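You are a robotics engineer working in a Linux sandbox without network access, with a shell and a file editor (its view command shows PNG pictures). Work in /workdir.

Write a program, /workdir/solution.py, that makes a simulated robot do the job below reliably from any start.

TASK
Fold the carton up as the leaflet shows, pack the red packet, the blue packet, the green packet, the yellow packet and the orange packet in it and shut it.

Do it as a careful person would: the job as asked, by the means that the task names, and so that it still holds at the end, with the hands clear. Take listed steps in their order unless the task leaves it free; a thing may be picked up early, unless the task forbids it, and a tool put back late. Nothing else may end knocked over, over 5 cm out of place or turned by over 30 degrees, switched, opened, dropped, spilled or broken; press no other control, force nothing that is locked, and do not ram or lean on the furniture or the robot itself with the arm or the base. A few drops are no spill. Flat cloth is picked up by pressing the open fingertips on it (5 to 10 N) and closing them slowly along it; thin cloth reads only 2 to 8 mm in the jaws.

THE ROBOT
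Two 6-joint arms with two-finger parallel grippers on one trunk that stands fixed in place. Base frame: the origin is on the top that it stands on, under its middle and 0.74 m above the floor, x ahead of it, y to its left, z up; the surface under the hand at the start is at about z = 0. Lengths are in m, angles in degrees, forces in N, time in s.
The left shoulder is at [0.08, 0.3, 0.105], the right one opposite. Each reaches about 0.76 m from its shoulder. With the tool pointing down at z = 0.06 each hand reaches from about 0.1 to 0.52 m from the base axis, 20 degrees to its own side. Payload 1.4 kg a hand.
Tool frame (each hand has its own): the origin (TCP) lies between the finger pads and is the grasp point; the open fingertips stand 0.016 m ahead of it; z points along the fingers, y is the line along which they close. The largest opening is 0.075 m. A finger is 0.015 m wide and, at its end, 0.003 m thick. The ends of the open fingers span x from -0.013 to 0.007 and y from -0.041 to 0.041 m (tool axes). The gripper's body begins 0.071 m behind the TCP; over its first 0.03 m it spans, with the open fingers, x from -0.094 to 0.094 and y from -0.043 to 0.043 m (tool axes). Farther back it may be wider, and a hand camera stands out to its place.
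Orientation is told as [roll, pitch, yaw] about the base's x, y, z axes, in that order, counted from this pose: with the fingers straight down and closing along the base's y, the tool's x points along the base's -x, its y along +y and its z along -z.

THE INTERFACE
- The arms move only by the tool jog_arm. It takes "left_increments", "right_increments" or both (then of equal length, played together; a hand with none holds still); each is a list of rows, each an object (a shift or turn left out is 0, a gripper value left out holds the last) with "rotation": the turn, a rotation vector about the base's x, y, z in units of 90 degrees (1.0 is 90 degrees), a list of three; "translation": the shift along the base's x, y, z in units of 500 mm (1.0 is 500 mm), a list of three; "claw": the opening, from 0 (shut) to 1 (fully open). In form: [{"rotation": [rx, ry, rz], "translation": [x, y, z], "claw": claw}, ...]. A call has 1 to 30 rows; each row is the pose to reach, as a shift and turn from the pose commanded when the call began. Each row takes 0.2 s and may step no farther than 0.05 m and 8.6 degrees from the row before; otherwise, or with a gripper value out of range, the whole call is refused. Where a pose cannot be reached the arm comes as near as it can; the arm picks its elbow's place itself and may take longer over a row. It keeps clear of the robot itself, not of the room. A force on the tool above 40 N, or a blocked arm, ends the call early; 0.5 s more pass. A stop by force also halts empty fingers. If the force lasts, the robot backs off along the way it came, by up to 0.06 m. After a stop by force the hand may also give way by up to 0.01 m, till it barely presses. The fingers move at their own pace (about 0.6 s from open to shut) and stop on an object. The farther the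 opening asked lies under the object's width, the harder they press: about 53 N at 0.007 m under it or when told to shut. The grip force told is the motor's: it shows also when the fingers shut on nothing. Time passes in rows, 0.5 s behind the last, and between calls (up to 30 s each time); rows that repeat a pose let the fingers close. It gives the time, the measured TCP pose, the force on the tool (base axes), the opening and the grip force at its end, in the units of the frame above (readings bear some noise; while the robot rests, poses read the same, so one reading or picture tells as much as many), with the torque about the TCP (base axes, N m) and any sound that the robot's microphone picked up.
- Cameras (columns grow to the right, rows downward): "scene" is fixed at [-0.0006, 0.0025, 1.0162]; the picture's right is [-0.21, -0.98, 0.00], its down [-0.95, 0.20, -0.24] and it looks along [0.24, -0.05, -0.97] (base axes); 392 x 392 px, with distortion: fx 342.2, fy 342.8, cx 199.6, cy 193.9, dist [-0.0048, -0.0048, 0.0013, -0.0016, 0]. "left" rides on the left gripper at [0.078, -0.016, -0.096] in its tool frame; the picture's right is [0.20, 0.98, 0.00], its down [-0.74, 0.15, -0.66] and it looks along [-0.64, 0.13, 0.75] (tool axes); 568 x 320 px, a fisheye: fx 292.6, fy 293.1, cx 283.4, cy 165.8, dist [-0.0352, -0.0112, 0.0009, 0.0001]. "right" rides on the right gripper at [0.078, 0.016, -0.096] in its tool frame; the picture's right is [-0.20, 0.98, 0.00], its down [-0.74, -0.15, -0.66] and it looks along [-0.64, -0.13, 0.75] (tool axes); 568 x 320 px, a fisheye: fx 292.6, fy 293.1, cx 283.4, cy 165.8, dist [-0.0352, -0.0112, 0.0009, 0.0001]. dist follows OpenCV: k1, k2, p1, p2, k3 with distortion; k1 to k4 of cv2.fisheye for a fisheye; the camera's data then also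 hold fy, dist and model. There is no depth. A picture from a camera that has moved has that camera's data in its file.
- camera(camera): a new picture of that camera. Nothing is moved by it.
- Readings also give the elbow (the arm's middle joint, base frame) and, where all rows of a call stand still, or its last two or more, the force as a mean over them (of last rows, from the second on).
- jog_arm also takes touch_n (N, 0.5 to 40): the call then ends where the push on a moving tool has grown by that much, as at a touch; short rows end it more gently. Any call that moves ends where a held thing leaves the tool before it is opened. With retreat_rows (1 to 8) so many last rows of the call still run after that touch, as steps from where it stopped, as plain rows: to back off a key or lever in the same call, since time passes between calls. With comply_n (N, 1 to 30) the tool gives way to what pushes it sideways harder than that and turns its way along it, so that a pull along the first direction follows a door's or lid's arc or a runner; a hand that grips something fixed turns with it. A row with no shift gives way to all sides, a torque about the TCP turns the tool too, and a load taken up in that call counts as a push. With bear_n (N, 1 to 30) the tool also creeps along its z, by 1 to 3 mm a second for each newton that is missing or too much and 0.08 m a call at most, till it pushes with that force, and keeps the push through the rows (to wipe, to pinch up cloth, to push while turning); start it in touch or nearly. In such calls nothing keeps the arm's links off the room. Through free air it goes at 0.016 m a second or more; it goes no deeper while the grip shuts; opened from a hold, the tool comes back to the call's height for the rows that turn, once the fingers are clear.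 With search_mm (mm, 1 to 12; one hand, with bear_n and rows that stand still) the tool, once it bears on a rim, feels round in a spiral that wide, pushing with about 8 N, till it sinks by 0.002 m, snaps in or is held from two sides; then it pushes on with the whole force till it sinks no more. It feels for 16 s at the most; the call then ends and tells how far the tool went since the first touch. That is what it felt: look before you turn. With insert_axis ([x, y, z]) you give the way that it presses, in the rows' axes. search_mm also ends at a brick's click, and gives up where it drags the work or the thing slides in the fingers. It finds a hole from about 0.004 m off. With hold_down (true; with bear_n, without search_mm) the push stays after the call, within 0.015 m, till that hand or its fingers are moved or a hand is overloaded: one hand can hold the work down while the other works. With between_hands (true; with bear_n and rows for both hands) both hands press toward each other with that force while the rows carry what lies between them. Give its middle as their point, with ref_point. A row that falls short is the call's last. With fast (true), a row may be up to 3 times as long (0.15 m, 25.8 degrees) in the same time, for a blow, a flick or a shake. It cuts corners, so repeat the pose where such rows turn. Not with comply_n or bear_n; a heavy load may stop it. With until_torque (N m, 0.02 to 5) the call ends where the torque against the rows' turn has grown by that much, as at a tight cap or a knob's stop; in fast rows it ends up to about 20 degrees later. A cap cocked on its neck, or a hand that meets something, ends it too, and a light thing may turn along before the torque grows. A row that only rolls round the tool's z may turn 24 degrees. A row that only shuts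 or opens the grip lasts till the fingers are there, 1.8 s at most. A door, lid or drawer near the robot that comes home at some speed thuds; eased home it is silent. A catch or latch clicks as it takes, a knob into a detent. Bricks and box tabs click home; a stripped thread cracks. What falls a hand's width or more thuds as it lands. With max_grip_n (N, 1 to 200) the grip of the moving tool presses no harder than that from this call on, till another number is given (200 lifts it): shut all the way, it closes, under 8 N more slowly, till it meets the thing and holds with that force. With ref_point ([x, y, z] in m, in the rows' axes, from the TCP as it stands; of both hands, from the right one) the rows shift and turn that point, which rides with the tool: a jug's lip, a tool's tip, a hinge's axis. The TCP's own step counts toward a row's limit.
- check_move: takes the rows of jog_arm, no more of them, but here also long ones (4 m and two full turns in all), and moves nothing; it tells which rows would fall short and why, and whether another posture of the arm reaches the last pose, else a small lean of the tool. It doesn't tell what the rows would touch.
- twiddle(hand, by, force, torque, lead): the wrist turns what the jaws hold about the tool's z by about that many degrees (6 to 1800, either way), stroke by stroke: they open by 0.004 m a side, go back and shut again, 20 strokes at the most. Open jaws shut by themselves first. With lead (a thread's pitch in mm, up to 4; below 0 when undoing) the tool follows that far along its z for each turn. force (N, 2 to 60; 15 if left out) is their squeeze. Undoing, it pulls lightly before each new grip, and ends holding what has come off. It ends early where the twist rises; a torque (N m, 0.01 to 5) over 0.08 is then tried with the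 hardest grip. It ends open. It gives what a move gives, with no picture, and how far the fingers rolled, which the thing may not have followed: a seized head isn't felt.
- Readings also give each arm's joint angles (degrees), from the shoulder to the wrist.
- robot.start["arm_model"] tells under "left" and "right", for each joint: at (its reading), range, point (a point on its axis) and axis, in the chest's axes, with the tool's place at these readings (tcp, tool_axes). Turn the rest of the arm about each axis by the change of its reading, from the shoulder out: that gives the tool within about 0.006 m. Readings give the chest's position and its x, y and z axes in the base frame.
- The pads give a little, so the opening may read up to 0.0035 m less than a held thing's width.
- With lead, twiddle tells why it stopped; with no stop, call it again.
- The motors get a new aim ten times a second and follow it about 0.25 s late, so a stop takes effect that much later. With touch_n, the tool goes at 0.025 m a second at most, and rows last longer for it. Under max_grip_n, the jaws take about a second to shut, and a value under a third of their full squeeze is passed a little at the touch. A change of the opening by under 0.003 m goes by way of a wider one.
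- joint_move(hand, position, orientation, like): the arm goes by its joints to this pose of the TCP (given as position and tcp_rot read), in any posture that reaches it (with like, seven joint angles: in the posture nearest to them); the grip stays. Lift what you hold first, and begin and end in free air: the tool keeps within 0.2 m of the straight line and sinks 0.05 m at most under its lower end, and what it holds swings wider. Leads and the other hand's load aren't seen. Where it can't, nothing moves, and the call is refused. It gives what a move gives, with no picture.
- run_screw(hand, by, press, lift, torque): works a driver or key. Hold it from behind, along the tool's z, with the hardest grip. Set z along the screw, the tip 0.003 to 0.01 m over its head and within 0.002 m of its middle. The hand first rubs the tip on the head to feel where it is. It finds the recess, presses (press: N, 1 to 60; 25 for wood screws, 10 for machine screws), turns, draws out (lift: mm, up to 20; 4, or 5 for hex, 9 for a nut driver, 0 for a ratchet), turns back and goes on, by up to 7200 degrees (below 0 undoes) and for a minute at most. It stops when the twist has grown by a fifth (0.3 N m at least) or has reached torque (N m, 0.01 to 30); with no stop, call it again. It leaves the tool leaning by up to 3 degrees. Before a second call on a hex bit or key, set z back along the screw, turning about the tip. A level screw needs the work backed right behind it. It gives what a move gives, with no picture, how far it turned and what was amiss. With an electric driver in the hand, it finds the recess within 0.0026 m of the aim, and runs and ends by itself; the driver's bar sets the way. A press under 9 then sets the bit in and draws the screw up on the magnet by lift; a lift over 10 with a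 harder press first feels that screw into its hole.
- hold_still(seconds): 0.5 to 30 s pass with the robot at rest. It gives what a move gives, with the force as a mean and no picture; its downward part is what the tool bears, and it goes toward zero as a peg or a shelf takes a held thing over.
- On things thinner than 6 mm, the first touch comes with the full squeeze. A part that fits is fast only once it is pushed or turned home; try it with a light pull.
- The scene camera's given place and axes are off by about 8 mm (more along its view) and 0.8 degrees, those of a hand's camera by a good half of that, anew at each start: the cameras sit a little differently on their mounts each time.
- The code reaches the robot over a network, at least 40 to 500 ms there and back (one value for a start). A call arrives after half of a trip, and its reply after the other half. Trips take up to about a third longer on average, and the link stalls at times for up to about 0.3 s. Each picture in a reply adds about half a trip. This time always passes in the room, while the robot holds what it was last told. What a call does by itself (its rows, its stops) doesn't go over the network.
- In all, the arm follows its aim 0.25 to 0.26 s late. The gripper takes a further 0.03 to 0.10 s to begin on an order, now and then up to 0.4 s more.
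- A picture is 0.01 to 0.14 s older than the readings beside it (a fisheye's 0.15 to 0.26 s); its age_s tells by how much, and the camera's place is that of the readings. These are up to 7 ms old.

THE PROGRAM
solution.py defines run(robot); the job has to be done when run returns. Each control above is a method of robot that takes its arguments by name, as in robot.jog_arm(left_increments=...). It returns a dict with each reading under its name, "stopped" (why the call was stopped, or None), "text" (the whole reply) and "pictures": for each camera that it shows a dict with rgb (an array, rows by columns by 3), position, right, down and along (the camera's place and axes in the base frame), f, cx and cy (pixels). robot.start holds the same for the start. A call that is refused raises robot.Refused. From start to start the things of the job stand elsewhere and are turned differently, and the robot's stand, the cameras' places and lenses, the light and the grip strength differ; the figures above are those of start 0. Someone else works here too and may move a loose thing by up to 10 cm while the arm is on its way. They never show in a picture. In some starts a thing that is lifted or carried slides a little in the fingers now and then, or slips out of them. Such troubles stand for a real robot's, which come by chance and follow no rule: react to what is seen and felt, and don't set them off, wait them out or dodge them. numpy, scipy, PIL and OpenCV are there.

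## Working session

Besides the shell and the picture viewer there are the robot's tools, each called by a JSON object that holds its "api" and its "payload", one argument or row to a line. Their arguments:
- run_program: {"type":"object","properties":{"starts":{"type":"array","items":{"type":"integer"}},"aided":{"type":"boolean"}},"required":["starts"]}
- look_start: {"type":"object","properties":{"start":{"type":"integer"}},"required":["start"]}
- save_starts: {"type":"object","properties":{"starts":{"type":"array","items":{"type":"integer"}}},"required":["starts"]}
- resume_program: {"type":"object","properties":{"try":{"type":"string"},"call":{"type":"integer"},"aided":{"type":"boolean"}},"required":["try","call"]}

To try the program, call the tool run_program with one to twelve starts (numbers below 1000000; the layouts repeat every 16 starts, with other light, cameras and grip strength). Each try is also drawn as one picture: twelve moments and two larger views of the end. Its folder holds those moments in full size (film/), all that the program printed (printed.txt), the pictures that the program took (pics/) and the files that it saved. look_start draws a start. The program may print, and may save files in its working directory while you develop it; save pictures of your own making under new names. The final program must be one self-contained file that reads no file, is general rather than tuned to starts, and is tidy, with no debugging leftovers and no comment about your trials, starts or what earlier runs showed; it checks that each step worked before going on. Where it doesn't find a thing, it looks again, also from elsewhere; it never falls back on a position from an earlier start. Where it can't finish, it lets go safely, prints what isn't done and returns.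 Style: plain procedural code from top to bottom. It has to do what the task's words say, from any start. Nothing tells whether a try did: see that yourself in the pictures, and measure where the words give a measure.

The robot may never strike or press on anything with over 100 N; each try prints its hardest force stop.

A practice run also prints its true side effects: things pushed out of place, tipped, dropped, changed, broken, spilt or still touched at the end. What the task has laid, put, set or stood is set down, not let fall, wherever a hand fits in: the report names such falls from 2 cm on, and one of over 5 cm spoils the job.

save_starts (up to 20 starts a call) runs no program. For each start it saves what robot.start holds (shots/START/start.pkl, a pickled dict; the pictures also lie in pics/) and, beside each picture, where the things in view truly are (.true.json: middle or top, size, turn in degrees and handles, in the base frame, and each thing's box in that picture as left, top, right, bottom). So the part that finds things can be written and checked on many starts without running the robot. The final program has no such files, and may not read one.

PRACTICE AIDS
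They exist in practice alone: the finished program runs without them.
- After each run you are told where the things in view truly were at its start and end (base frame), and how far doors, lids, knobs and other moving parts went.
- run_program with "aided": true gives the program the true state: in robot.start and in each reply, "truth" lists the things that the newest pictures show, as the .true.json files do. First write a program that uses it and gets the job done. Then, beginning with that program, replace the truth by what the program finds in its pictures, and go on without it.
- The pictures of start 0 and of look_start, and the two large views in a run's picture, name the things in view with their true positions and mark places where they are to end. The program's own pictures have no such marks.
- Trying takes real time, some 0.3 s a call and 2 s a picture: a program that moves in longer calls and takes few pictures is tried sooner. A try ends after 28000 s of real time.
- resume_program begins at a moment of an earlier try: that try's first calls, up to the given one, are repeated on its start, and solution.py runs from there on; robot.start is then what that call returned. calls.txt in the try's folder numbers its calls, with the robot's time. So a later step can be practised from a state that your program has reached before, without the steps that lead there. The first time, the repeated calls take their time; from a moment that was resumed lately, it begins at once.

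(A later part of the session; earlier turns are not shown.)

{"api": "run_program", "payload": {
  "starts": [16,20,21,22,27,29,30,31],
  "aided": true
}}

```text
start 16: the program ran to its end; ended at 829 s after 327 calls; force stops 0; side effects: none; picture: runs/062_start16/film.png
truly, at the start (base frame, m): carton middle [0.17, -0.045, 0.002], turned -119.0 degrees; red packet middle [0.272, 0.208, 0.019], turned 167.0 degrees; carton inside top [0.172, -0.046, 0.003], turned -119.0 degrees; blue packet middle [0.343, 0.248, 0.018], turned 167.0 degrees; green packet middle [0.297, 0.315, 0.019], turned 167.0 degrees; yellow packet middle [0.265, -0.42, 0.018], turned 93.0 degrees; orange packet middle [0.343, -0.375, 0.018], turned 93.0 degrees; left order board middle [0.314, 0.255, 0.005], turned 77.0 degrees; carton lid flap middle [0.391, -0.169, 0.002], turned to 0.0 degrees (shut 90.0, open 0.0); right order board middle [0.304, -0.398, 0.005], turned 3.0 degrees; carton right lid wing middle [0.271, -0.226, 0.002], turned to 0.0 degrees (shut 90.0, open 0.0); carton lid middle [0.322, -0.13, 0.002], turned to -0.0 degrees (shut 90.0, open 0.0); carton right back ear middle [0.19, -0.192, 0.002], turned to 0.0 degrees (shut 90.0, open 0.0); carton back wall middle [0.248, -0.089, 0.002], turned to -0.0 degrees (shut 90.0, open 0.0); carton left lid wing middle [0.377, -0.036, 0.002], turned to 0.0 degrees (shut 90.0, open 0.0); orange t-shirt middle [0.411, 0.579, 0.035], its own corners (two of the hem, then the upper outer ends) [[0.383, 0.545, 0.006], [0.394, 0.603, 0.005], [0.379, 0.665, 0.005], [0.448, 0.531, 0.005]], the middle of its top edge [0.427, 0.635, 0.026], 20% lying open
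truly, at the end (base frame, m): left order board middle [0.314, 0.255, 0.005], turned 77.0 degrees; right order board middle [0.304, -0.398, 0.005], turned 3.0 degrees; carton wall top middle [0.267, 0.087, 0.047], turned to 81.3 degrees (shut 90.0, open 0.0); carton front wall middle [0.267, 0.091, 0.024], turned to 89.4 degrees (shut 90.0, open 0.0); carton inner wall middle [0.267, 0.084, 0.025], turned to 97.7 degrees (shut 90.0, open 0.0); carton back wall middle [0.28, -0.043, 0.024], turned to 87.4 degrees (shut 90.0, open 0.0); carton lid middle [0.274, 0.017, 0.043], turned to 95.7 degrees (shut 90.0, open 0.0); carton left side middle [0.369, 0.034, 0.024], turned to 90.4 degrees (shut 90.0, open 0.0); carton right side middle [0.177, 0.015, 0.024], turned to 89.8 degrees (shut 90.0, open 0.0); carton right lid wing middle [0.182, 0.01, 0.026], turned to 88.4 degrees (shut 90.0, open 0.0); orange t-shirt middle [0.411, 0.579, 0.035], its own corners (two of the hem, then the upper outer ends) [[0.383, 0.545, 0.006], [0.394, 0.603, 0.005], [0.379, 0.665, 0.005], [0.448, 0.531, 0.005]], the middle of its top edge [0.427, 0.635, 0.026], 20% lying open; blue washing tub middle [0.4, 0.58, 0.035], turned -90.0 degrees; dish cloth middle [0.116, 0.594, 0.0], its own corners [[-0.011, 0.724, 0.001], [-0.016, 0.475, 0.001], [0.237, 0.468, 0.001], [0.241, 0.717, 0.001]], 100% lying open; carton leaflet middle [0.607, 0.024, 0.133], turned -92.0 degrees
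truly, parts that move: carton lid flap turns from 90 (shut) to 0 (open) degrees: 0 at the start, -17.5 to 113.8 on the way, 83.9 at the end; carton right lid wing turns from 90 (shut) to 0 (open) degrees: 0 at the start, 0 to 154 on the way, 88.4 at the end; carton lid turns from 90 (shut) to 0 (open) degrees: -0 at the start, -1 to 95.7 on the way, 95.7 at the end; carton right back ear turns from 90 (shut) to 0 (open) degrees: 0 at the start, -28 to 152.1 on the way, 89.6 at the end; carton back wall turns from 90 (shut) to 0 (open) degrees: -0 at the start, -0.9 to 90.6 on the way, 87.4 at the end; carton left lid wing turns from 90 (shut) to 0 (open) degrees: 0 at the start, 0 to 157 on the way, 90.2 at the end; carton left side turns from 90 (shut) to 0 (open) degrees: 0 at the start, 0 to 147.5 on the way, 90.4 at the end; carton left front ear turns from 90 (shut) to 0 (open) degrees: -0 at the start, -31.2 to 152.3 on the way, 89.6 at the end

start 20: the program ran to its end; ended at 1065 s after 407 calls; force stops 0; side effects: none; picture: runs/062_start20/film.png
truly, at the start (base frame, m): carton middle [0.143, -0.053, 0.002], turned -91.0 degrees; red packet middle [0.266, 0.289, 0.019], turned 107.0 degrees; carton inside top [0.145, -0.053, 0.003], turned -91.0 degrees; blue packet middle [0.336, 0.247, 0.018], turned 107.0 degrees; green packet middle [0.371, 0.321, 0.019], turned 107.0 degrees; yellow packet middle [0.381, -0.293, 0.018], turned -82.0 degrees; orange packet middle [0.308, -0.344, 0.018], turned -82.0 degrees; right order board middle [0.345, -0.319, 0.005], turned -172.0 degrees; left order board middle [0.327, 0.276, 0.005], turned 17.0 degrees; carton right lid wing middle [0.316, -0.166, 0.002], turned to 0.0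 degrees (shut 90.0, open 0.0); carton right back ear middle [0.229, -0.174, 0.002], turned to 0.0 degrees (shut 90.0, open 0.0); carton lid flap middle [0.396, -0.059, 0.002], turned to 0.0 degrees (shut 90.0, open 0.0); carton lid middle [0.316, -0.057, 0.002], turned to -0.0 degrees (shut 90.0, open 0.0); carton left lid wing middle [0.322, 0.051, 0.002], turned to 0.0 degrees (shut 90.0, open 0.0); orange t-shirt middle [0.411, 0.579, 0.035], its own corners (two of the hem, then the upper outer ends) [[0.383, 0.545, 0.006], [0.394, 0.603, 0.005], [0.379, 0.665, 0.005], [0.448, 0.531, 0.005]], the middle of its top edge [0.427, 0.635, 0.026], 20% lying open; carton left back ear middle [0.234, 0.064, 0.002], turned to 0.0 degrees (shut 90.0, open 0.0)
truly, at the end (base frame, m): carton middle [0.272, 0.045, 0.002], turned -175.0 degrees; red packet middle [0.349, 0.052, 0.013], turned 100.0 degrees; carton inside top [0.272, 0.043, 0.003], turned -175.0 degrees; blue packet middle [0.307, 0.043, 0.012], turned 96.0 degrees; green packet middle [0.202, 0.04, 0.017], turned 95.0 degrees; yellow packet middle [0.225, 0.048, 0.012], turned -85.0 degrees; orange packet middle [0.265, 0.048, 0.012], turned -84.0 degrees; left order board middle [0.327, 0.276, 0.005], turned 17.0 degrees; right order board middle [0.346, -0.318, 0.005], turned -172.0 degrees; carton wall top middle [0.265, 0.108, 0.047], turned to 77.2 degrees (shut 90.0, open 0.0); carton front wall middle [0.265, 0.112, 0.024], turned to 89.5 degrees (shut 90.0, open 0.0); carton inner wall middle [0.266, 0.104, 0.026], turned to 101.7 degrees (shut 90.0, open 0.0); carton lid middle [0.28, -0.044, 0.098], turned to 44.2 degrees (shut 90.0, open 0.0); carton lid flap middle [0.278, -0.023, 0.166],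 turned to 62.3 degrees (shut 90.0, open 0.0); carton right lid wing middle [0.186, -0.036, 0.099], turned to 88.4 degrees (shut 90.0, open 0.0); carton back wall middle [0.279, -0.036, 0.019], turned to 50.6 degrees (shut 90.0, open 0.0)
truly, parts that move: carton right lid wing turns from 90 (shut) to 0 (open) degrees: 0 at the start, 0 to 155.2 on the way, 88.4 at the end; carton right back ear turns from 90 (shut) to 0 (open) degrees: 0 at the start, -30.4 to 152.8 on the way, 88.4 at the end; carton lid flap turns from 90 (shut) to 0 (open) degrees: 0 at the start, -18.1 to 114.8 on the way, 62.3 at the end; carton lid turns from 90 (shut) to 0 (open) degrees: -0 at the start, -0.6 to 78.2 on the way, 44.2 at the end; carton left lid wing turns from 90 (shut) to 0 (open) degrees: 0 at the start, 0 to 158 on the way, 90.6 at the end; carton left back ear turns from 90 (shut) to 0 (open) degrees: 0 at the start, -40.1 to 152.5 on the way, 88.9 at the end; carton left side turns from 90 (shut) to 0 (open) degrees: 0 at the start, 0 to 149.7 on the way, 90.3 at the end; carton left front ear turns from 90 (shut) to 0 (open) degrees: -0 at the start, -40.2 to 152.7 on the way, 89.9 at the end

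start 21: the program ran to its end; ended at 855 s after 337 calls; force stops 0; side effects: none; picture: runs/062_start21/film.png
truly, at the start (base frame, m): carton middle [0.155, -0.106, 0.002], turned -102.0 degrees; red packet middle [0.398, 0.291, 0.019], turned -25.0 degrees; carton inside top [0.157, -0.106, 0.003], turned -102.0 degrees; blue packet middle [0.321, 0.266, 0.018], turned -25.0 degrees; green packet middle [0.352, 0.191, 0.019], turned -25.0 degrees; yellow packet middle [0.243, -0.435, 0.018], turned 124.0 degrees; orange packet middle [0.287, -0.357, 0.018], turned 124.0 degrees; left order board middle [0.348, 0.254, 0.005], turned -115.0 degrees; carton right lid wing middle [0.305, -0.248, 0.002], turned to 0.0 degrees (shut 90.0, open 0.0); carton lid flap middle [0.403, -0.158, 0.002], turned to 0.0 degrees (shut 90.0, open 0.0); carton lid middle [0.325, -0.141, 0.002], turned to -0.0 degrees (shut 90.0, open 0.0); right order board middle [0.265, -0.396, 0.005], turned 34.0 degrees; carton right back ear middle [0.218, -0.241, 0.002], turned to 0.0 degrees (shut 90.0, open 0.0); carton back wall middle [0.243, -0.124, 0.002], turned to -0.0 degrees (shut 90.0, open 0.0); carton left lid wing middle [0.35, -0.036, 0.002], turned to 0.0 degrees (shut 90.0, open 0.0); orange t-shirt middle [0.411, 0.579, 0.035], its own corners (two of the hem, then the upper outer ends) [[0.383, 0.545, 0.006], [0.394, 0.603, 0.005], [0.379, 0.665, 0.005], [0.448, 0.531, 0.005]], the middle of its top edge [0.427, 0.635, 0.026], 20% lying open
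truly, at the end (base frame, m): carton inside top [0.261, 0.02, 0.003], turned -173.0 degrees; left order board middle [0.348, 0.254, 0.005], turned -115.0 degrees; right order board middle [0.265, -0.396, 0.005], turned 34.0 degrees; carton wall top middle [0.254, 0.085, 0.047], turned to 81.2 degrees (shut 90.0, open 0.0); carton front wall middle [0.253, 0.088, 0.024], turned to 89.4 degrees (shut 90.0, open 0.0); carton inner wall middle [0.254, 0.081, 0.025], turned to 97.8 degrees (shut 90.0, open 0.0); carton lid flap middle [0.255, 0.077, 0.022], turned to 84.1 degrees (shut 90.0, open 0.0); carton back wall middle [0.269, -0.045, 0.024], turned to 87.4 degrees (shut 90.0, open 0.0); carton lid middle [0.262, 0.015, 0.043], turned to 95.5 degrees (shut 90.0, open 0.0); carton left side middle [0.357, 0.033, 0.024], turned to 90.2 degrees (shut 90.0, open 0.0); carton right side middle [0.165, 0.011, 0.024], turned to 89.7 degrees (shut 90.0, open 0.0); carton right lid wing middle [0.17, 0.006, 0.027], turned to 87.7 degrees (shut 90.0, open 0.0); orange t-shirt middle [0.411, 0.579, 0.035], its own corners (two of the hem, then the upper outer ends) [[0.383, 0.545, 0.006], [0.394, 0.603, 0.005], [0.379, 0.665, 0.005], [0.448, 0.531, 0.005]], the middle of its top edge [0.427, 0.635, 0.026], 20% lying open; blue washing tub middle [0.4, 0.58, 0.035], turned -90.0 degrees; dish cloth middle [0.116, 0.594, 0.0], its own corners [[-0.011, 0.724, 0.001], [-0.016, 0.475, 0.001], [0.237, 0.468, 0.001], [0.241, 0.717, 0.001]], 100% lying open; carton leaflet middle [0.622, 0.081, 0.133], turned -87.0 degrees
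truly, parts that move: carton right lid wing turns from 90 (shut) to 0 (open) degrees: 0 at the start, -1.4 to 154.8 on the way, 87.7 at the end; carton lid flap turns from 90 (shut) to 0 (open) degrees: 0 at the start, -18.9 to 115.9 on the way, 84.1 at the end; carton lid turns from 90 (shut) to 0 (open) degrees: -0 at the start, -0.5 to 95.5 on the way, 95.5 at the end; carton right back ear turns from 90 (shut) to 0 (open) degrees: 0 at the start, -41.5 to 151.1 on the way, 89.7 at the end; carton back wall turns from 90 (shut) to 0 (open) degrees: -0 at the start, -0.9 to 90.6 on the way, 87.4 at the end; carton left lid wing turns from 90 (shut) to 0 (open) degrees: 0 at the start, 0 to 157.4 on the way, 90.5 at the end; carton left side turns from 90 (shut) to 0 (open) degrees: 0 at the start, 0 to 147 on the way, 90.2 at the end; carton left back ear turns from 90 (shut) to 0 (open) degrees: 0 at the start, -29 to 151.8 on the way, 89.5 at the end

start 22: the program ran to its end; ended at 936 s after 400 calls; force stops 0; side effects: none; picture: runs/062_start22/film.png
truly, at the start (base frame, m): carton middle [0.171, -0.059, 0.002], turned -94.0 degrees; red packet middle [0.337, 0.302, 0.019], turned -28.0 degrees; carton inside top [0.173, -0.06, 0.003], turned -94.0 degrees; blue packet middle [0.259, 0.282, 0.018], turned -28.0 degrees; green packet middle [0.285, 0.205, 0.019], turned -28.0 degrees; yellow packet middle [0.287, -0.288, 0.018], turned 12.0 degrees; orange packet middle [0.343, -0.358, 0.018], turned 12.0 degrees; right order board middle [0.315, -0.323, 0.005], turned -78.0 degrees; left order board middle [0.285, 0.268, 0.005], turned -118.0 degrees; carton right lid wing middle [0.338, -0.181, 0.002], turned to 0.0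 degrees (shut 90.0, open 0.0); carton right back ear middle [0.25, -0.185, 0.002], turned to 0.0 degrees (shut 90.0, open 0.0); carton lid flap middle [0.423, -0.079, 0.002], turned to 0.0 degrees (shut 90.0, open 0.0); carton lid middle [0.344, -0.073, 0.002], turned to -0.0 degrees (shut 90.0, open 0.0); carton left lid wing middle [0.355, 0.036, 0.002], turned to 0.0 degrees (shut 90.0, open 0.0); carton right side middle [0.162, -0.178, 0.002], turned to 0.0 degrees (shut 90.0, open 0.0); carton back wall middle [0.26, -0.066, 0.002], turned to -0.0 degrees (shut 90.0, open 0.0)
truly, at the end (base frame, m): carton middle [0.278, 0.049, 0.002], turned -172.0 degrees; red packet middle [0.354, 0.065, 0.013], turned -81.0 degrees; carton inside top [0.278, 0.047, 0.003], turned -172.0 degrees; blue packet middle [0.312, 0.054, 0.012], turned -82.0 degrees; green packet middle [0.208, 0.04, 0.017], turned -84.0 degrees; yellow packet middle [0.231, 0.046, 0.012], turned -84.0 degrees; orange packet middle [0.275, 0.046, 0.012], turned -82.0 degrees; left order board middle [0.285, 0.268, 0.005], turned -118.0 degrees; right order board middle [0.315, -0.323, 0.005], turned -78.0 degrees; carton wall top middle [0.269, 0.111, 0.047], turned to 81.5 degrees (shut 90.0, open 0.0); carton front wall middle [0.268, 0.115, 0.024], turned to 89.4 degrees (shut 90.0, open 0.0); carton inner wall middle [0.269, 0.108, 0.025], turned to 97.5 degrees (shut 90.0, open 0.0); carton lid middle [0.289, -0.036, 0.098], turned to 47.4 degrees (shut 90.0, open 0.0); carton right lid wing middle [0.196, -0.031, 0.098], turned to 88.7 degrees (shut 90.0, open 0.0); carton lid flap middle [0.286, -0.009, 0.163], turned to 66.7 degrees (shut 90.0, open 0.0); carton back wall middle [0.289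, -0.031, 0.019], turned to 51.6 degrees (shut 90.0, open 0.0)
truly, parts that move: carton right lid wing turns from 90 (shut) to 0 (open) degrees: 0 at the start, 0 to 156.3 on the way, 88.7 at the end; carton right back ear turns from 90 (shut) to 0 (open) degrees: 0 at the start, -27.9 to 153.3 on the way, 91.2 at the end; carton lid flap turns from 90 (shut) to 0 (open) degrees: 0 at the start, -18.1 to 115.1 on the way, 66.7 at the end; carton lid turns from 90 (shut) to 0 (open) degrees: -0 at the start, -0.4 to 80.5 on the way, 47.4 at the end; carton left lid wing turns from 90 (shut) to 0 (open) degrees: 0 at the start, 0 to 157.2 on the way, 88.1 at the end; carton right side turns from 90 (shut) to 0 (open) degrees: 0 at the start, 0 to 146.7 on the way, 88.8 at the end; carton back wall turns from 90 (shut) to 0 (open) degrees: -0 at the start, -0.8 to 90.8 on the way, 51.6 at the end; carton left side turns from 90 (shut) to 0 (open) degrees: 0 at the start, 0 to 146.9 on the way, 90.4 at the end

start 27: the program ran to its end; ended at 1020 s after 373 calls; force stops 0; side effects: none; picture: runs/062_start27/film.png
truly, at the start (base frame, m): carton middle [0.194, -0.05, 0.002], turned -86.0 degrees; red packet middle [0.275, 0.243, 0.019], turned 123.0 degrees; carton inside top [0.195, -0.049, 0.003], turned -86.0 degrees; blue packet middle [0.354, 0.223, 0.018], turned 123.0 degrees; green packet middle [0.367, 0.304, 0.019], turned 123.0 degrees; yellow packet middle [0.346, -0.395, 0.018], turned -164.0 degrees; orange packet middle [0.286, -0.329, 0.018], turned -164.0 degrees; left order board middle [0.338, 0.248, 0.005], turned 33.0 degrees; right order board middle [0.316, -0.362, 0.005], turned 106.0 degrees; carton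 right lid wing middle [0.376, -0.147, 0.002], turned to 0.0 degrees (shut 90.0, open 0.0); carton right back ear middle [0.29, -0.163, 0.002], turned to 0.0 degrees (shut 90.0, open 0.0); carton left lid wing middle [0.363, 0.07, 0.002], turned to 0.0 degrees (shut 90.0, open 0.0); carton right side middle [0.201, -0.168, 0.002], turned to 0.0 degrees (shut 90.0, open 0.0); carton left back ear middle [0.275, 0.075, 0.002], turned to 0.0 degrees (shut 90.0, open 0.0); carton leaflet middle [0.64, -0.144, 0.133], turned -87.0 degrees; carton lid middle [0.367, -0.039, 0.002], turned to -0.0 degrees (shut 90.0, open 0.0)
truly, at the end (base frame, m): carton middle [0.272, 0.047, 0.002], turned -180.0 degrees; red packet middle [0.351, 0.052, 0.013], turned 92.0 degrees; carton inside top [0.272, 0.045, 0.003], turned -180.0 degrees; blue packet middle [0.308, 0.046, 0.012], turned 90.0 degrees; green packet middle [0.203, 0.044, 0.017], turned 85.0 degrees; yellow packet middle [0.232, 0.049, 0.012], turned 90.0 degrees; orange packet middle [0.274, 0.051, 0.012], turned 91.0 degrees; right order board middle [0.316, -0.362, 0.005], turned 106.0 degrees; left order board middle [0.339, 0.254, 0.005], turned 34.0 degrees; carton wall top middle [0.272, 0.11, 0.047], turned to 81.1 degrees (shut 90.0, open 0.0); carton front wall middle [0.272, 0.114, 0.024], turned to 89.4 degrees (shut 90.0, open 0.0); carton inner wall middle [0.272, 0.107, 0.025], turned to 97.9 degrees (shut 90.0, open 0.0); carton lid middle [0.273, -0.042, 0.098], turned to 44.6 degrees (shut 90.0, open 0.0); carton lid flap middle [0.273, -0.019, 0.167], turned to 57.2 degrees (shut 90.0, open 0.0); carton right lid wing middle [0.18, -0.026, 0.099], turned to 88.5 degrees (shut 90.0, open 0.0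); carton left lid wing middle [0.365, -0.024, 0.099], turned to 89.5 degrees (shut 90.0, open 0.0)
truly, parts that move: carton right lid wing turns from 90 (shut) to 0 (open) degrees: 0 at the start, 0 to 154.8 on the way, 88.5 at the end; carton right back ear turns from 90 (shut) to 0 (open) degrees: 0 at the start, -36.4 to 152.6 on the way, 90 at the end; carton left lid wing turns from 90 (shut) to 0 (open) degrees: 0 at the start, 0 to 156.9 on the way, 89.5 at the end; carton right side turns from 90 (shut) to 0 (open) degrees: 0 at the start, 0 to 148.8 on the way, 88.7 at the end; carton left back ear turns from 90 (shut) to 0 (open) degrees: 0 at the start, -29.1 to 153 on the way, 90 at the end; carton lid turns from 90 (shut) to 0 (open) degrees: -0 at the start, -0.8 to 79.1 on the way, 44.6 at the end; carton left side turns from 90 (shut) to 0 (open) degrees: 0 at the start, 0 to 147 on the way, 90.4 at the end; carton left front ear turns from 90 (shut) to 0 (open) degrees: -0 at the start, -29.2 to 152.4 on the way, 89.6 at the end

start 29: the program ran to its end; ended at 1221 s after 444 calls; force stops 0; side effects: none; picture: runs/062_start29/film.png
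truly, at the start (base frame, m): carton middle [0.177, -0.131, 0.002], turned -98.0 degrees; red packet middle [0.413, 0.19, 0.019], turned -113.0 degrees; carton inside top [0.179, -0.131, 0.003], turned -98.0 degrees; blue packet middle [0.386, 0.267, 0.018], turned -113.0 degrees; green packet middle [0.312, 0.233, 0.019], turned -113.0 degrees; yellow packet middle [0.203, -0.433, 0.018], turned 74.0 degrees; orange packet middle [0.291, -0.418, 0.018], turned 74.0 degrees; left order board middle [0.374, 0.239, 0.005], turned 157.0 degrees; right order board middle [0.247, -0.425, 0.005], turned -16.0 degrees; carton right back ear middle [0.25, -0.26, 0.002], turned to 0.0 degrees (shut 90.0, open 0.0); carton right side middle [0.162, -0.249, 0.002], turned to 0.0 degrees (shut 90.0, open 0.0); orange t-shirt middle [0.411, 0.579, 0.035], its own corners (two of the hem, then the upper outer ends) [[0.383, 0.545, 0.006], [0.394, 0.603, 0.005], [0.379, 0.665, 0.005], [0.448, 0.531, 0.005]], the middle of its top edge [0.427, 0.635, 0.026], 20% lying open; blue washing tub middle [0.4, 0.58, 0.035], turned -90.0 degrees; carton right lid wing middle [0.338, -0.261, 0.002], turned to 0.0 degrees (shut 90.0, open 0.0); carton right front ear middle [0.071, -0.237, 0.002], turned to -0.0 degrees (shut 90.0, open 0.0); carton left back ear middle [0.281, -0.024, 0.002], turned to 0.0 degrees (shut 90.0, open 0.0)
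truly, at the end (base frame, m): carton middle [0.276, 0.092, 0.002], turned 179.0 degrees; red packet middle [0.356, 0.089, 0.013], turned 89.0 degrees; carton inside top [0.276, 0.091, 0.003], turned 179.0 degrees; blue packet middle [0.31, 0.091, 0.012], turned 90.0 degrees; green packet middle [0.211, 0.093, 0.017], turned 88.0 degrees; yellow packet middle [0.248, 0.098, 0.012], turned 88.0 degrees; orange packet middle [0.278, 0.097, 0.012], turned 89.0 degrees; carton wall top middle [0.276, 0.156, 0.047], turned to 79.1 degrees (shut 90.0, open 0.0); carton front wall middle [0.276, 0.159, 0.024], turned to 89.5 degrees (shut 90.0, open 0.0); carton inner wall middle [0.276, 0.152, 0.026], turned to 99.8 degrees (shut 90.0, open 0.0); left order board middle [0.385, 0.272, 0.005], turned 160.0 degrees; right order board middle [0.247, -0.425, 0.005], turned -16.0 degrees; carton right side middle [0.179, 0.094, 0.024], turned to 88.7 degrees (shut 90.0, open 0.0); carton lid flap middle [0.275, 0.03, 0.164], turned to 65.1 degrees (shut 90.0, open 0.0); carton left side middle [0.373, 0.091, 0.024], turned to 88.5 degrees (shut 90.0, open 0.0); carton right lid wing middle [0.182, 0.023, 0.099], turned to 88.5 degrees (shut 90.0, open 0.0)
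truly, parts that move: carton right back ear turns from 90 (shut) to 0 (open) degrees: 0 at the start, -27.9 to 153.2 on the way, 88.8 at the end; carton right side turns from 90 (shut) to 0 (open) degrees: 0 at the start, 0 to 146.6 on the way, 88.7 at the end; carton right lid wing turns from 90 (shut) to 0 (open) degrees: 0 at the start, 0 to 154.2 on the way, 88.5 at the end; carton right front ear turns from 90 (shut) to 0 (open) degrees: -0 at the start, -27.9 to 152.9 on the way, 89.6 at the end; carton left back ear turns from 90 (shut) to 0 (open) degrees: 0 at the start, -24.7 to 152.5 on the way, 88.7 at the end; carton left side turns from 90 (shut) to 0 (open) degrees: 0 at the start, 0 to 145 on the way, 88.5 at the end; carton left front ear turns from 90 (shut) to 0 (open) degrees: -0 at the start, -24.7 to 153 on the way, 89.9 at the end; carton back wall turns from 90 (shut) to 0 (open) degrees: -0 at the start, -0.9 to 90.8 on the way, 63.3 at the end

start 30: the program ran to its end; ended at 634 s after 213 calls; force stops 0; side effects: none; picture: runs/062_start30/film.png
truly, at the start (base frame, m): carton middle [0.174, 0.03, 0.002], turned -79.0 degrees; red packet middle [0.285, 0.284, 0.019], turned -143.0 degrees; blue packet middle [0.299, 0.364, 0.018], turned -143.0 degrees; green packet middle [0.218, 0.371, 0.019], turned -143.0 degrees; yellow packet middle [0.359, -0.34, 0.018], turned 177.0 degrees; orange packet middle [0.323, -0.258, 0.018], turned 177.0 degrees; right order board middle [0.341, -0.299, 0.005], turned 87.0 degrees; left order board middle [0.276, 0.346, 0.005], turned 127.0 degrees; carton left lid wing middle [0.325, 0.172, 0.002], turned to 0.0 degrees (shut 90.0, open 0.0); carton left back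 ear middle [0.237, 0.165, 0.002], turned to 0.0 degrees (shut 90.0, open 0.0); carton lid flap middle [0.421, 0.081, 0.002], turned to 0.0 degrees (shut 90.0, open 0.0); carton leaflet middle [0.6, 0.142, 0.133], turned -80.0 degrees; carton lid middle [0.343, 0.065, 0.002], turned to -0.0 degrees (shut 90.0, open 0.0); carton right back ear middle [0.284, -0.069, 0.002], turned to 0.0 degrees (shut 90.0, open 0.0); carton right lid wing middle [0.368, -0.041, 0.002], turned to 0.0 degrees (shut 90.0, open 0.0); carton back wall middle [0.261, 0.048, 0.002], turned to -0.0 degrees (shut 90.0, open 0.0)
truly, at the end (base frame, m): carton middle [0.26, 0.024, 0.002], turned 162.0 degrees; red packet middle [0.285, 0.284, 0.019], turned -143.0 degrees; carton inside top [0.26, 0.022, 0.003], turned 162.0 degrees; blue packet middle [0.299, 0.364, 0.018], turned -143.0 degrees; green packet middle [0.218, 0.371, 0.019], turned -143.0 degrees; yellow packet middle [0.359, -0.34, 0.018], turned 177.0 degrees; orange packet middle [0.32, -0.268, 0.018], turned -175.0 degrees; carton lid flap middle [0.195, -0.175, 0.119], turned to 23.7 degrees (shut 90.0, open 0.0); carton left lid wing middle [0.303, -0.141, 0.081], turned to 90.6 degrees (shut 90.0, open 0.0); left order board middle [0.276, 0.346, 0.005], turned 127.0 degrees; right order board middle [0.341, -0.299, 0.005], turned 87.0 degrees; carton lid middle [0.213, -0.12, 0.066], turned to -1.1 degrees (shut 90.0, open 0.0); carton wall top middle [0.28, 0.084, 0.047], turned to 80.4 degrees (shut 90.0, open 0.0); carton right lid wing middle [0.128, -0.084, 0.081], turned to 89.7 degrees (shut 90.0, open 0.0); carton front wall middle [0.281, 0.087, 0.024], turned to 89.4 degrees (shut 90.0, open 0.0); carton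 inner wall middle [0.279, 0.081, 0.026], turned to 98.6 degrees (shut 90.0, open 0.0)
truly, parts that move: carton left lid wing turns from 90 (shut) to 0 (open) degrees: 0 at the start, 0 to 157.6 on the way, 90.6 at the end; carton left back ear turns from 90 (shut) to 0 (open) degrees: 0 at the start, -33 to 152.9 on the way, 87.6 at the end; carton lid flap turns from 90 (shut) to 0 (open) degrees: 0 at the start, -20 to 23.7 on the way, 23.7 at the end; carton lid turns from 90 (shut) to 0 (open) degrees: -0 at the start, -1.1 to 12.4 on the way, -1.1 at the end; carton right back ear turns from 90 (shut) to 0 (open) degrees: 0 at the start, -43.9 to 152.5 on the way, 87.9 at the end; carton right lid wing turns from 90 (shut) to 0 (open) degrees: 0 at the start, 0 to 156 on the way, 89.7 at the end; carton back wall turns from 90 (shut) to 0 (open) degrees: -0 at the start, -0.9 to 41.9 on the way, 41.9 at the end; carton left side turns from 90 (shut) to 0 (open) degrees: 0 at the start, 0 to 147.9 on the way, 88.8 at the end

start 31: the program ran to its end; ended at 862 s after 338 calls; force stops 0; side effects: none; picture: runs/062_start31/film.png
truly, at the start (base frame, m): carton middle [0.167, -0.096, 0.002], turned -101.0 degrees; red packet middle [0.362, 0.296, 0.019], turned -27.0 degrees; carton inside top [0.169, -0.096, 0.003], turned -101.0 degrees; blue packet middle [0.284, 0.275, 0.018], turned -27.0 degrees; green packet middle [0.313, 0.198, 0.019], turned -27.0 degrees; yellow packet middle [0.337, -0.433, 0.018], turned -109.0 degrees; orange packet middle [0.248, -0.446, 0.018], turned -109.0 degrees; left order board middle [0.311, 0.261, 0.005], turned -117.0 degrees; right order board middle [0.293, -0.44, 0.005],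 turned 161.0 degrees; carton right back ear middle [0.231, -0.23, 0.002], turned to 0.0 degrees (shut 90.0, open 0.0); orange t-shirt middle [0.411, 0.579, 0.035], its own corners (two of the hem, then the upper outer ends) [[0.383, 0.545, 0.006], [0.394, 0.603, 0.005], [0.379, 0.665, 0.005], [0.448, 0.531, 0.005]], the middle of its top edge [0.427, 0.635, 0.026], 20% lying open; carton right lid wing middle [0.319, -0.237, 0.002], turned to 0.0 degrees (shut 90.0, open 0.0); blue washing tub middle [0.4, 0.58, 0.035], turned -90.0 degrees; carton right side middle [0.144, -0.213, 0.002], turned to 0.0 degrees (shut 90.0, open 0.0); carton left back ear middle [0.278, 0.003, 0.002], turned to 0.0 degrees (shut 90.0, open 0.0); carton left lid wing middle [0.361, -0.024, 0.002], turned to 0.0 degrees (shut 90.0, open 0.0)
truly, at the end (base frame, m): left order board middle [0.311, 0.261, 0.005], turned -117.0 degrees; right order board middle [0.293, -0.44, 0.005], turned 161.0 degrees; carton wall top middle [0.262, 0.085, 0.047], turned to 80.4 degrees (shut 90.0, open 0.0); carton front wall middle [0.261, 0.088, 0.024], turned to 89.4 degrees (shut 90.0, open 0.0); carton inner wall middle [0.262, 0.081, 0.026], turned to 98.5 degrees (shut 90.0, open 0.0); carton back wall middle [0.277, -0.045, 0.024], turned to 87.4 degrees (shut 90.0, open 0.0); carton lid middle [0.27, 0.015, 0.044], turned to 95.4 degrees (shut 90.0, open 0.0); carton left side middle [0.365, 0.033, 0.024], turned to 90.3 degrees (shut 90.0, open 0.0); carton right side middle [0.173, 0.011, 0.024], turned to 89.7 degrees (shut 90.0, open 0.0); carton right lid wing middle [0.178, 0.006, 0.027], turned to 89.1 degrees (shut 90.0, open 0.0); orange t-shirt middle [0.411, 0.579, 0.035], its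 own corners (two of the hem, then the upper outer ends) [[0.383, 0.545, 0.006], [0.394, 0.603, 0.005], [0.379, 0.665, 0.005], [0.448, 0.531, 0.005]], the middle of its top edge [0.427, 0.635, 0.026], 20% lying open; blue washing tub middle [0.4, 0.58, 0.035], turned -90.0 degrees; dish cloth middle [0.116, 0.594, 0.0], its own corners [[-0.011, 0.724, 0.001], [-0.016, 0.475, 0.001], [0.237, 0.468, 0.001], [0.241, 0.717, 0.001]], 100% lying open; carton leaflet middle [0.61, -0.082, 0.133], turned -82.0 degrees
truly, parts that move: carton right back ear turns from 90 (shut) to 0 (open) degrees: 0 at the start, -44.7 to 151.7 on the way, 89.7 at the end; carton right lid wing turns from 90 (shut) to 0 (open) degrees: 0 at the start, 0 to 156 on the way, 89.1 at the end; carton right side turns from 90 (shut) to 0 (open) degrees: 0 at the start, 0 to 150.8 on the way, 89.7 at the end; carton left back ear turns from 90 (shut) to 0 (open) degrees: 0 at the start, -37.5 to 151.2 on the way, 89.5 at the end; carton left lid wing turns from 90 (shut) to 0 (open) degrees: 0 at the start, 0 to 157.2 on the way, 90.5 at the end; carton left side turns from 90 (shut) to 0 (open) degrees: 0 at the start, 0 to 149 on the way, 90.3 at the end; carton left front ear turns from 90 (shut) to 0 (open) degrees: -0 at the start, -37.6 to 151.6 on the way, 89.6 at the end; carton front wall turns from 90 (shut) to 0 (open) degrees: -0 at the start, -0 to 90.6 on the way, 89.4 at the end
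```

```bash
cd /workdir && cat br2.sh d.sh && sh br2.sh 062 | cut -c1-170; grep -n "green" runs/062_start22/notes.txt | head -3
```

```text
for r in runs/$1_*; do echo "${r#runs/}:"; grep -E "PRINT|TROUBLE|LOST| ! " $r/notes.txt | grep -v "click" | cut -c1-${2:-120} | head -${3:-8}; grep LOOK $r/notes.txt | tail -1; done
awk -v A=$2 -v B=$3 '{n=($1=="!")?$2:$1} n+0>=A&&n+0<=B' runs/$1/notes.txt | cut -c1-${4:-175}
062_start16:
   ! 40 jog_arm stopped in row 3 (left hand): the arm was blocked (hand on something outside)
PRINT raising the left side wall: stopped in row 3 (left hand): the arm was blocked (hand on something outside); the com
PRINT The carton is folded, packed and shut.
325 LOOK l 0.59 270,22,-84 err -3,-2,0 B=85 L=91(-5) P=85(+1) 8s
062_start20:
   ! 39 jog_arm stopped in row 3 (left hand): the arm was blocked (hand on something outside)
PRINT raising the left side wall: stopped in row 3 (left hand): the arm was blocked (hand on something outside); the com
   ! 51 jog_arm stopped in row 3 (left hand): the arm was blocked (hand on something outside)
PRINT raising the left side wall: stopped in row 3 (left hand): the arm was blocked (hand on something outside); the com
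   ! 63 jog_arm stopped in row 3 (left hand): the arm was blocked (hand on something outside)
PRINT raising the left side wall: stopped in row 3 (left hand): the arm was blocked (hand on something outside); the com
   ! 160 jog_arm stopped in row 23 (left hand): the held thing left the tool
PRINT shutting the lid: the box has not stayed between the hands
403 LOOK l 0.60 271,43,-84 err -1,-2,1 B=50 L=46 P=62(+0) 33s
062_start21:
   ! 40 jog_arm stopped in row 3 (left hand): the arm was blocked (hand on something outside)
PRINT raising the left side wall: stopped in row 3 (left hand): the arm was blocked (hand on something outside); the com
   ! 52 jog_arm stopped in row 3 (left hand): the arm was blocked (hand on something outside)
PRINT raising the left side wall: stopped in row 3 (left hand): the arm was blocked (hand on something outside); the com
PRINT The carton is folded, packed and shut.
335 LOOK l 0.60 267,22,-83 err 6,0,0 B=84 L=92(-4) P=85(+0) RW=94(+7) 8s
062_start22:
   ! 127 jog_arm stopped in row 11 (left hand): the held thing left the tool
   ! 139 jog_arm stopped in row 11 (left hand): the held thing left the tool
PRINT Stopped: shutting the lid did not work. Not done: shutting the lid
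396 LOOK l 0.65 276,43,-82 err -2,-6,0 B=50 L=50 P=60(-6) RW=93(+4) 8s
062_start27:
   ! 65 jog_arm stopped in row 3 (right hand): the arm was blocked (hand on something outside)
PRINT raising the right side wall: stopped in row 3 (right hand): the arm was blocked (hand on something outside); the c
   ! 77 jog_arm stopped in row 3 (right hand): the arm was blocked (hand on something outside)
PRINT raising the right side wall: stopped in row 3 (right hand): the arm was blocked (hand on something outside); the c
   ! 101 jog_arm stopped in row 13 (left hand): the held thing left the tool
PRINT shutting the lid: the box has not stayed between the hands
PRINT shutting the lid: the box has not stayed between the hands
364 LOOK l LOST 268,42,-88 err -6,-1,-1 L=61(-11) P=63(+6) LB=84(-6) 20s
369 LOOK l 0.64 268,46,-90 err -4,-1,0 B=49 L=47 P=57(+0) 8s
062_start29:
   ! 38 jog_arm stopped in row 3 (left hand): the arm was blocked (hand on something outside)
PRINT raising the left side wall: stopped in row 3 (left hand): the arm was blocked (hand on something outside); the com
   ! 50 jog_arm stopped in row 3 (left hand): the arm was blocked (hand on something outside)
PRINT raising the left side wall: stopped in row 3 (left hand): the arm was blocked (hand on something outside); the com
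   ! 61 jog_arm stopped in row 3 (left hand): the arm was blocked (hand on something outside)
PRINT raising the left side wall: stopped in row 3 (left hand): the arm was blocked (hand on something outside); the com
   ! 78 jog_arm stopped in row 3 (left hand): the arm was blocked (hand on something outside)
PRINT raising the left side wall: stopped in row 3 (left hand): the arm was blocked (hand on something outside); the com
440 LOOK l 0.74 277,86,-91 err 1,-6,0 B=50 L=49(+4) P=64(-1) 7s
062_start30:
PRINT folding the flap: the right arm does not reach
PRINT While letting go: row 6 steps farther than a row can; nothing moved
PRINT folding the flap: the right arm does not reach
PRINT While letting go: row 6 steps farther than a row can; nothing moved
PRINT folding the flap: the right arm does not reach
PRINT folding the flap: the right arm does not reach
PRINT While letting go: row 7 steps farther than a row can; nothing moved
PRINT Stopped: folding the flap did not work. Not done: folding the back wall, the wings and the flap, packing the red p
206 LOOK l 0.73 272,21,-108 err 12,-3,0 B=39 P=16(-8) 4s
062_start31:
PRINT raising the right side wall: the finger slid off the edge
PRINT The carton is folded, packed and shut.
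336 LOOK l 0.57 268,18,-84 err -1,-4,0 B=84 L=92(-3) P=84(+0) RW=95(+6) 8s
156:239 SEES green 0.93 26 290,196,15,0,0,149,0 err 5,-9,-4,-3
157:241 SEES green 0.95 41 292,195,16,0,0,151,0 err 7,-10,-3,-1
167:257 SEES green 0.85 32 195,-71,6,0,-1,180,1 err 0,-1,-7,0
```

```bash
cd /workdir && sh d.sh 062_start20 31 78 190; echo; diff old/src_061/fold.py src/fold.py
```

```text
32 LOOK r 0.68 188,-37,0 err 1,-6,0 13s
34 LOOK r 0.69 187,-36,0 err 0,-5,0 0s
35 lift_side | l -4,112,3 e-4,7,-1 f-1,1,13 w75/0 | r -1,-46,0 e-2,-5,-5 f1,2,15 w0/39
36 lift_side LS=9 | l 0,95,8 e0,-1,-8 f-3,23,-3 w75/1 | r -1,-44,1 e-1,-3,-4 f0,-9,18 w0/39
37 lift_side LS=12 | l 0,95,9 e0,-1,-8 f-3,22,-2 w75/0
38 lift_side box=187,-32,2,0,0 LS=16 | l 0,95,13 e1,-1,-6 f-1,19,-3 w75/1
   ! 39 jog_arm stopped in row 3 (left hand): the arm was blocked (hand on something outside)
41 lift_side box=187,-31,2,0,0 LS=2 | l -2,96,14 e0,0,0 f0,0,0 w75/0
42 let_go | l -2,97,87 e0,1,2 f0,1,-2 w75/0
43 let_go box=188,-33,2,0,0 | r -3,-38,88 e-2,2,3 f0,0,-3 w15/0
46 LOOK l 0.73 186,-34,0 err -2,-1,0 LS=0(-2) LF=0(+0) LB=0(+0) 5s
47 lift_side | l -8,116,3 e-5,7,-1 f2,0,10 w75/0 | r -6,-41,-2 e-5,-5,-7 f3,0,18 w0/41
48 lift_side LS=15 | l -2,95,11 e0,-6,-4 f-2,21,-1 w75/0 | r -4,-39,2 e-3,-2,-3 f0,-8,19 w0/40
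49 lift_side LS=17 | l -2,95,11 e0,-5,-6 f-2,21,-1 w75/0
50 lift_side LS=22 | l -2,93,16 e0,-6,-4 f-3,20,-1 w75/0
   ! 51 jog_arm stopped in row 3 (left hand): the arm was blocked (hand on something outside)
53 lift_side LS=7 | l -5,97,19 e0,0,0 f0,0,0 w75/0
54 let_go | l -3,95,90 e2,-2,5 f-1,0,-2 w75/0
55 let_go box=188,-34,2,0,0 | r -6,-33,87 e-2,3,2 f1,0,-2 w15/0
58 LOOK l 0.69 187,-36,0 err -1,-2,0 LS=0(-7) LF=0(+0) LB=0(+0) 5s
59 lift_side | l -7,114,2 e-5,6,-2 f1,1,10 w75/0 | r -4,-44,-1 e-3,-6,-6 f1,2,16 w0/44
60 lift_side box=189,-35,2,0,0 LS=25 | l -3,92,15 e0,-8,-1 f-4,21,1 w75/0 | r -5,-40,2 e-3,-3,-3 f1,-8,20 w0/45
61 lift_side LS=30 | l -3,91,17 e0,-9,-1 f-3,20,1 w75/0
62 lift_side box=189,-36,2,0,0 LS=34 | l -3,90,20 e0,-11,1 f-1,18,3 w75/0
   ! 63 jog_arm stopped in row 3 (left hand): the arm was blocked (hand on something outside)
65 lift_side box=189,-35,2,0,0 LS=41 | l -5,90,29 e0,0,0 f0,0,-1 w75/0
66 let_go LS=20 | l -3,89,88 e2,-1,3 f0,1,-3 w75/0
67 let_go box=189,-37,2,0,0 | r -5,-34,88 e-1,2,3 f0,0,-2 w14/0
70 LOOK l 0.72 188,-37,0 err -1,0,0 LS=20(+0) LF=0(+0) LB=0(+0) 6s
71 fold_side | l -2,127,94 e-1,0,1 f1,-2,2 w75/0 | r -3,-41,1 e-3,-5,-4 f1,0,13 w0/45
72 fold_side | l -3,108,28 e-1,1,-1 f-3,4,-1 w75/0
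73 fold_side LS=96 | l -2,65,60 e0,0,-2 f-2,7,-3 w75/2
74 fold_side LB=-19 LF=-19 LS=144 | l -3,40,45 e-2,4,-1 f-1,9,15 w75/0
75 rest LB=-40 LF=-40 LS=150
76 fold_side LB=-17 LF=-17 LS=86 | l -1,59,88 e0,0,0 f-1,-2,-3 w75/0 | r 2,-34,70 e2,2,5 f0,0,-1 w0/45

27c27
< def place_blank(far=0.025):
---
> def place_blank(far=0.025, aside=0.027):
29,30c29,31
<     goal = world.setdefault('place', placed(0.178, np.clip(apply(carton(), (0.12, 0, 0))[1], -0.027, 0.027), 0))
<     lies_well = lambda: lies_at(goal, far, 6) and abs(carton()[1, 3]) < 0.042
---
>     side = world.setdefault('free side', apply(carton(), (0.12, 0, 0))[1])
>     goal = placed(0.178, np.clip(side, -aside, aside), 0)
>     lies_well = lambda: lies_at(goal, far, 6) and abs(carton()[1, 3]) < aside + 0.014
49c50
<     def arc(angle, press, lift=0, out=0, rows=3):
---
>     def arc(angle, press, lift=0, out=0, rows=3, up=0):
51c52
<         T = spot(box, hand, 0, 96.5 + (45 + out) * c, 0.5 + (45 + out) * s, 5 - 0.3 * angle, 0, finger=37.5)
---
>         T = spot(box, hand, 0, 96.5 + (45 + out) * c, 0.5 + up + (45 + out) * s, 5 - 0.3 * angle, 0, finger=37.5)
62c63,65
<     for angle in range(goal, goal + 20, 3):
---
>     for up in range(0, 16, 2):
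>         if astray(hand) > 0.03:
>             raise Trouble('the finger slid off the edge')
64c67
<             move(**{hand: arc(angle, press, lift, rows=2)})
---
>             move(**{hand: arc(goal, press, lift, rows=2, up=up)})
117c120
<     place_blank()
---
>     place_blank(aside=0.015 if name == 'right front ear' else 0.027)
```

```bash
cd /workdir && sh d.sh 062_start22 212 262 150; sh d.sh 062_start22 304 330 190
```

```text
212 carry red=194,62,39,-1,13 | l 4,56,42 e1,0,0 f0,-1,-2 w26/26
213 carry red=191,69,17,-1,13 | l 1,61,19 e-1,1,5 f0,-2,6 w26/26
214 pack red=191,69,13,-1,0 | l 1,62,13 e-1,2,-1 f-1,-1,2 w31/0
215 pack red=193,65,13,-2,0 | l 3,51,80 e1,-1,2 f1,1,-2 w31/0
217 SEES red 0.85 29 200,54,4,1,-1,177,1 err 7,-11,-9,-1
219 SEES blue 0.87 26 261,274,21,0,0,151,0 err 2,-8,3,-1
221 SEES blue 0.94 37 266,276,19,0,0,150,0 err 7,-6,1,-2
223 pack | l 71,281,18 e-1,1,-1 f-3,0,0 w46/0
224 pack blu=261,285,18,-29,0 | l 73,281,19 e1,0,0 f-4,1,0 w25/26
225 carry blu=263,285,72,-29,1 | l 73,281,73 e1,0,1 f0,1,-2 w25/26
226 carry blu=198,30,69,0,1 | l 3,24,70 e1,-2,-2 f-2,4,-2 w25/25
228 LOOK l 0.65 194,-12,-1 err -1,-8,-1 1s
232 carry blu=196,32,36,0,1 | l 2,25,37 e0,0,0 f-2,4,0 w25/26
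233 carry red=193,67,13,-2,0 blu=194,35,12,0,2 | l 0,28,13 e-2,3,4 f1,0,8 w25/26
234 pack red=193,74,13,0,0 blu=194,35,12,0,0 | l 1,27,8 e-2,1,-1 f1,1,2 w30/0
235 pack blu=195,31,12,-1,0 | l 3,25,75 e0,0,1 f0,0,-2 w30/0
237 SEES blue 0.89 33 195,22,12,1,0,178,1 err 0,-9,0,-1
239 SEES green 0.93 26 290,196,15,0,0,149,0 err 5,-9,-4,-3
241 SEES green 0.95 41 292,195,16,0,0,151,0 err 7,-10,-3,-1
243 pack | l 96,200,16 e-1,1,-1 f4,0,0 w46/0
244 pack | l 96,199,16 e-1,0,-1 f2,-1,0 w27/26
245 carry gre=288,204,77,-28,1 | l 98,198,75 e1,-1,1 f-1,1,-2 w27/26
246 carry gre=195,-60,76,0,10 | l 0,-67,76 e0,1,-1 f-2,5,-1 w27/27
248 LOOK l 0.62 194,-12,-1 err -1,-8,-1 1s
252 carry gre=195,-67,40,0,11 | l 1,-71,40 e1,1,-2 f-3,4,-1 w27/26
253 carry gre=194,-67,15,0,10 | l -1,-72,15 e-2,3,1 f1,2,6 w27/26
254 pack gre=194,-68,13,0,0 | l 0,-74,12 e-1,1,-2 f0,0,3 w32/0
255 pack gre=195,-70,13,0,0 | l 2,-69,80 e1,-2,1 f-1,0,-3 w32/0
257 SEES green 0.85 32 195,-71,6,0,-1,180,1 err 0,-1,-7,0
259 SEES no yellow
261 SEES no yellow
304 pack ora=197,-7,12,0,0 | r 4,-5,74 e3,-1,0 f0,0,-2 w29/0
306 SEES orange 0.76 21 200,-12,3,0,0,180,0 err 3,-5,-9,0
307 turn_box box=196,1,2,0,0 LS=90 red=193,78,13,1,0 blu=196,36,12,0,0 gre=195,-68,17,-1,90 yel=192,-46,12,-1,0 ora=198,-2,12,0,0 | l -4,86,30 e-1,-1,0 f2,0,6 w2/55 | r 64,-286,161 e0,0,1 f1
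309 turn_box box=270,23,2,-84,0 LS=91 red=347,34,13,-83,0 blu=305,27,12,-84,0 gre=201,17,17,-85,90 yel=223,22,12,-86,0 ora=268,21,12,-84,0 | l 6,91,72 e2,0,-3 f-1,0,-2 w22/0
312 LOOK l 0.65 270,18,-84 err 0,-5,0 1s
313 bring_lid_over gre=201,17,17,-86,90 | l -62,-1,46 e-3,-1,-4 f0,1,6 w0/42 | r 257,-3,38 e-1,-2,-2 f-1,1,2 w0/42
314 bring_lid_over box=271,23,2,-84,0 B=91 L=18 P=61 gre=202,17,17,-85,90 yel=224,22,12,-86,0 | r 62,-7,100 e-4,-5,5 f3,-4,-1 w20/0
315 bring_lid_over box=271,23,2,-83,0 B=90 LB=90 L=61 RB=90 red=348,36,13,-82,0 blu=306,28,12,-84,0 yel=224,22,12,-85,0 ora=269,21,12,-83,0 | r 46,-7,51 e-1,-4,0 f4,0,6 w75/0
316 bring_lid_over ora=269,22,12,-83,0 | l -96,1,86 e-1,0,1 f1,-1,-2 w0/42 | r 47,-6,51 e-1,-4,0 f1,0,3 w75/0
318 LOOK l 0.62 268,18,-84 err -3,-5,-1 P=62(+1) 1s
319 shut_lid L=62 P=64 | l -60,-7,92 e-1,-4,-2 f-2,0,2 w0/42
320 shut_lid P=89 | l -51,-7,84 e-2,-3,0 f-4,0,3 w0/42
321 shut_lid B=86 LB=89 L=68 P=111 RB=89 yel=225,22,12,-85,0 ora=269,21,12,-83,0 | l -41,-7,76 e-2,-4,-2 f-4,0,2 w0/42 | r 47,-5,50 e-1,-3,-1 f4,1,3 w75/0
322 insist box=272,23,2,-83,0 P=114 | l -40,-8,76 e-1,-4,-2 f-6,0,1 w0/42
323 insist P=115 | l -39,-8,76 e0,-4,-1 f-6,0,2 w0/42
324 insist | l -39,-8,76 e0,-3,-1 f-5,-1,2 w0/42
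325 shut_lid box=271,24,2,-83,0 L=76 P=114 red=348,37,13,-82,0 blu=306,29,12,-83,0 gre=202,18,17,-85,90 yel=224,23,12,-85,0 ora=269,22,12,-83,0 | l -43,-6,61 e-1,-3,-2 f-3,0,2 w0/42 | r 45,-
326 shut_lid box=272,26,2,-83,0 B=87 L=79 P=115 red=348,40,13,-82,0 blu=306,31,12,-83,0 gre=202,20,17,-85,90 yel=225,25,12,-84,0 ora=269,25,12,-83,0 | l -43,-8,50 e0,-3,-1 f-5,-3,-1 w0/43 | 
327 shut_lid box=272,28,2,-83,0 L=78 P=93 red=348,41,13,-82,0 blu=306,33,12,-83,0 gre=202,21,17,-85,90 yel=225,26,12,-85,0 ora=269,26,12,-83,0 | l -80,-3,61 e1,1,1 f1,1,-1 w0/42 | r 45,-5,41
328 shut_lid box=272,34,2,-83,0 B=88 P=94 red=349,48,13,-81,1 blu=306,39,12,-83,0 gre=203,27,17,-84,90 yel=225,32,12,-84,0 ora=269,32,12,-82,0 | r 45,-4,41 e-6,2,12 f5,-2,11 w75/0
329 rest B=89 LB=90 L=77 P=95 red=349,49,13,-81,1 blu=306,40,12,-83,0 yel=225,33,12,-84,0
330 shut_lid B=86 L=79 P=92 red=348,49,13,-81,0 ora=269,33,12,-82,0 | l -105,-5,90 e0,0,0 f2,0,-3 w0/42 | r 145,-7,121 e1,0,1 f-1,0,-3 w75/0
```

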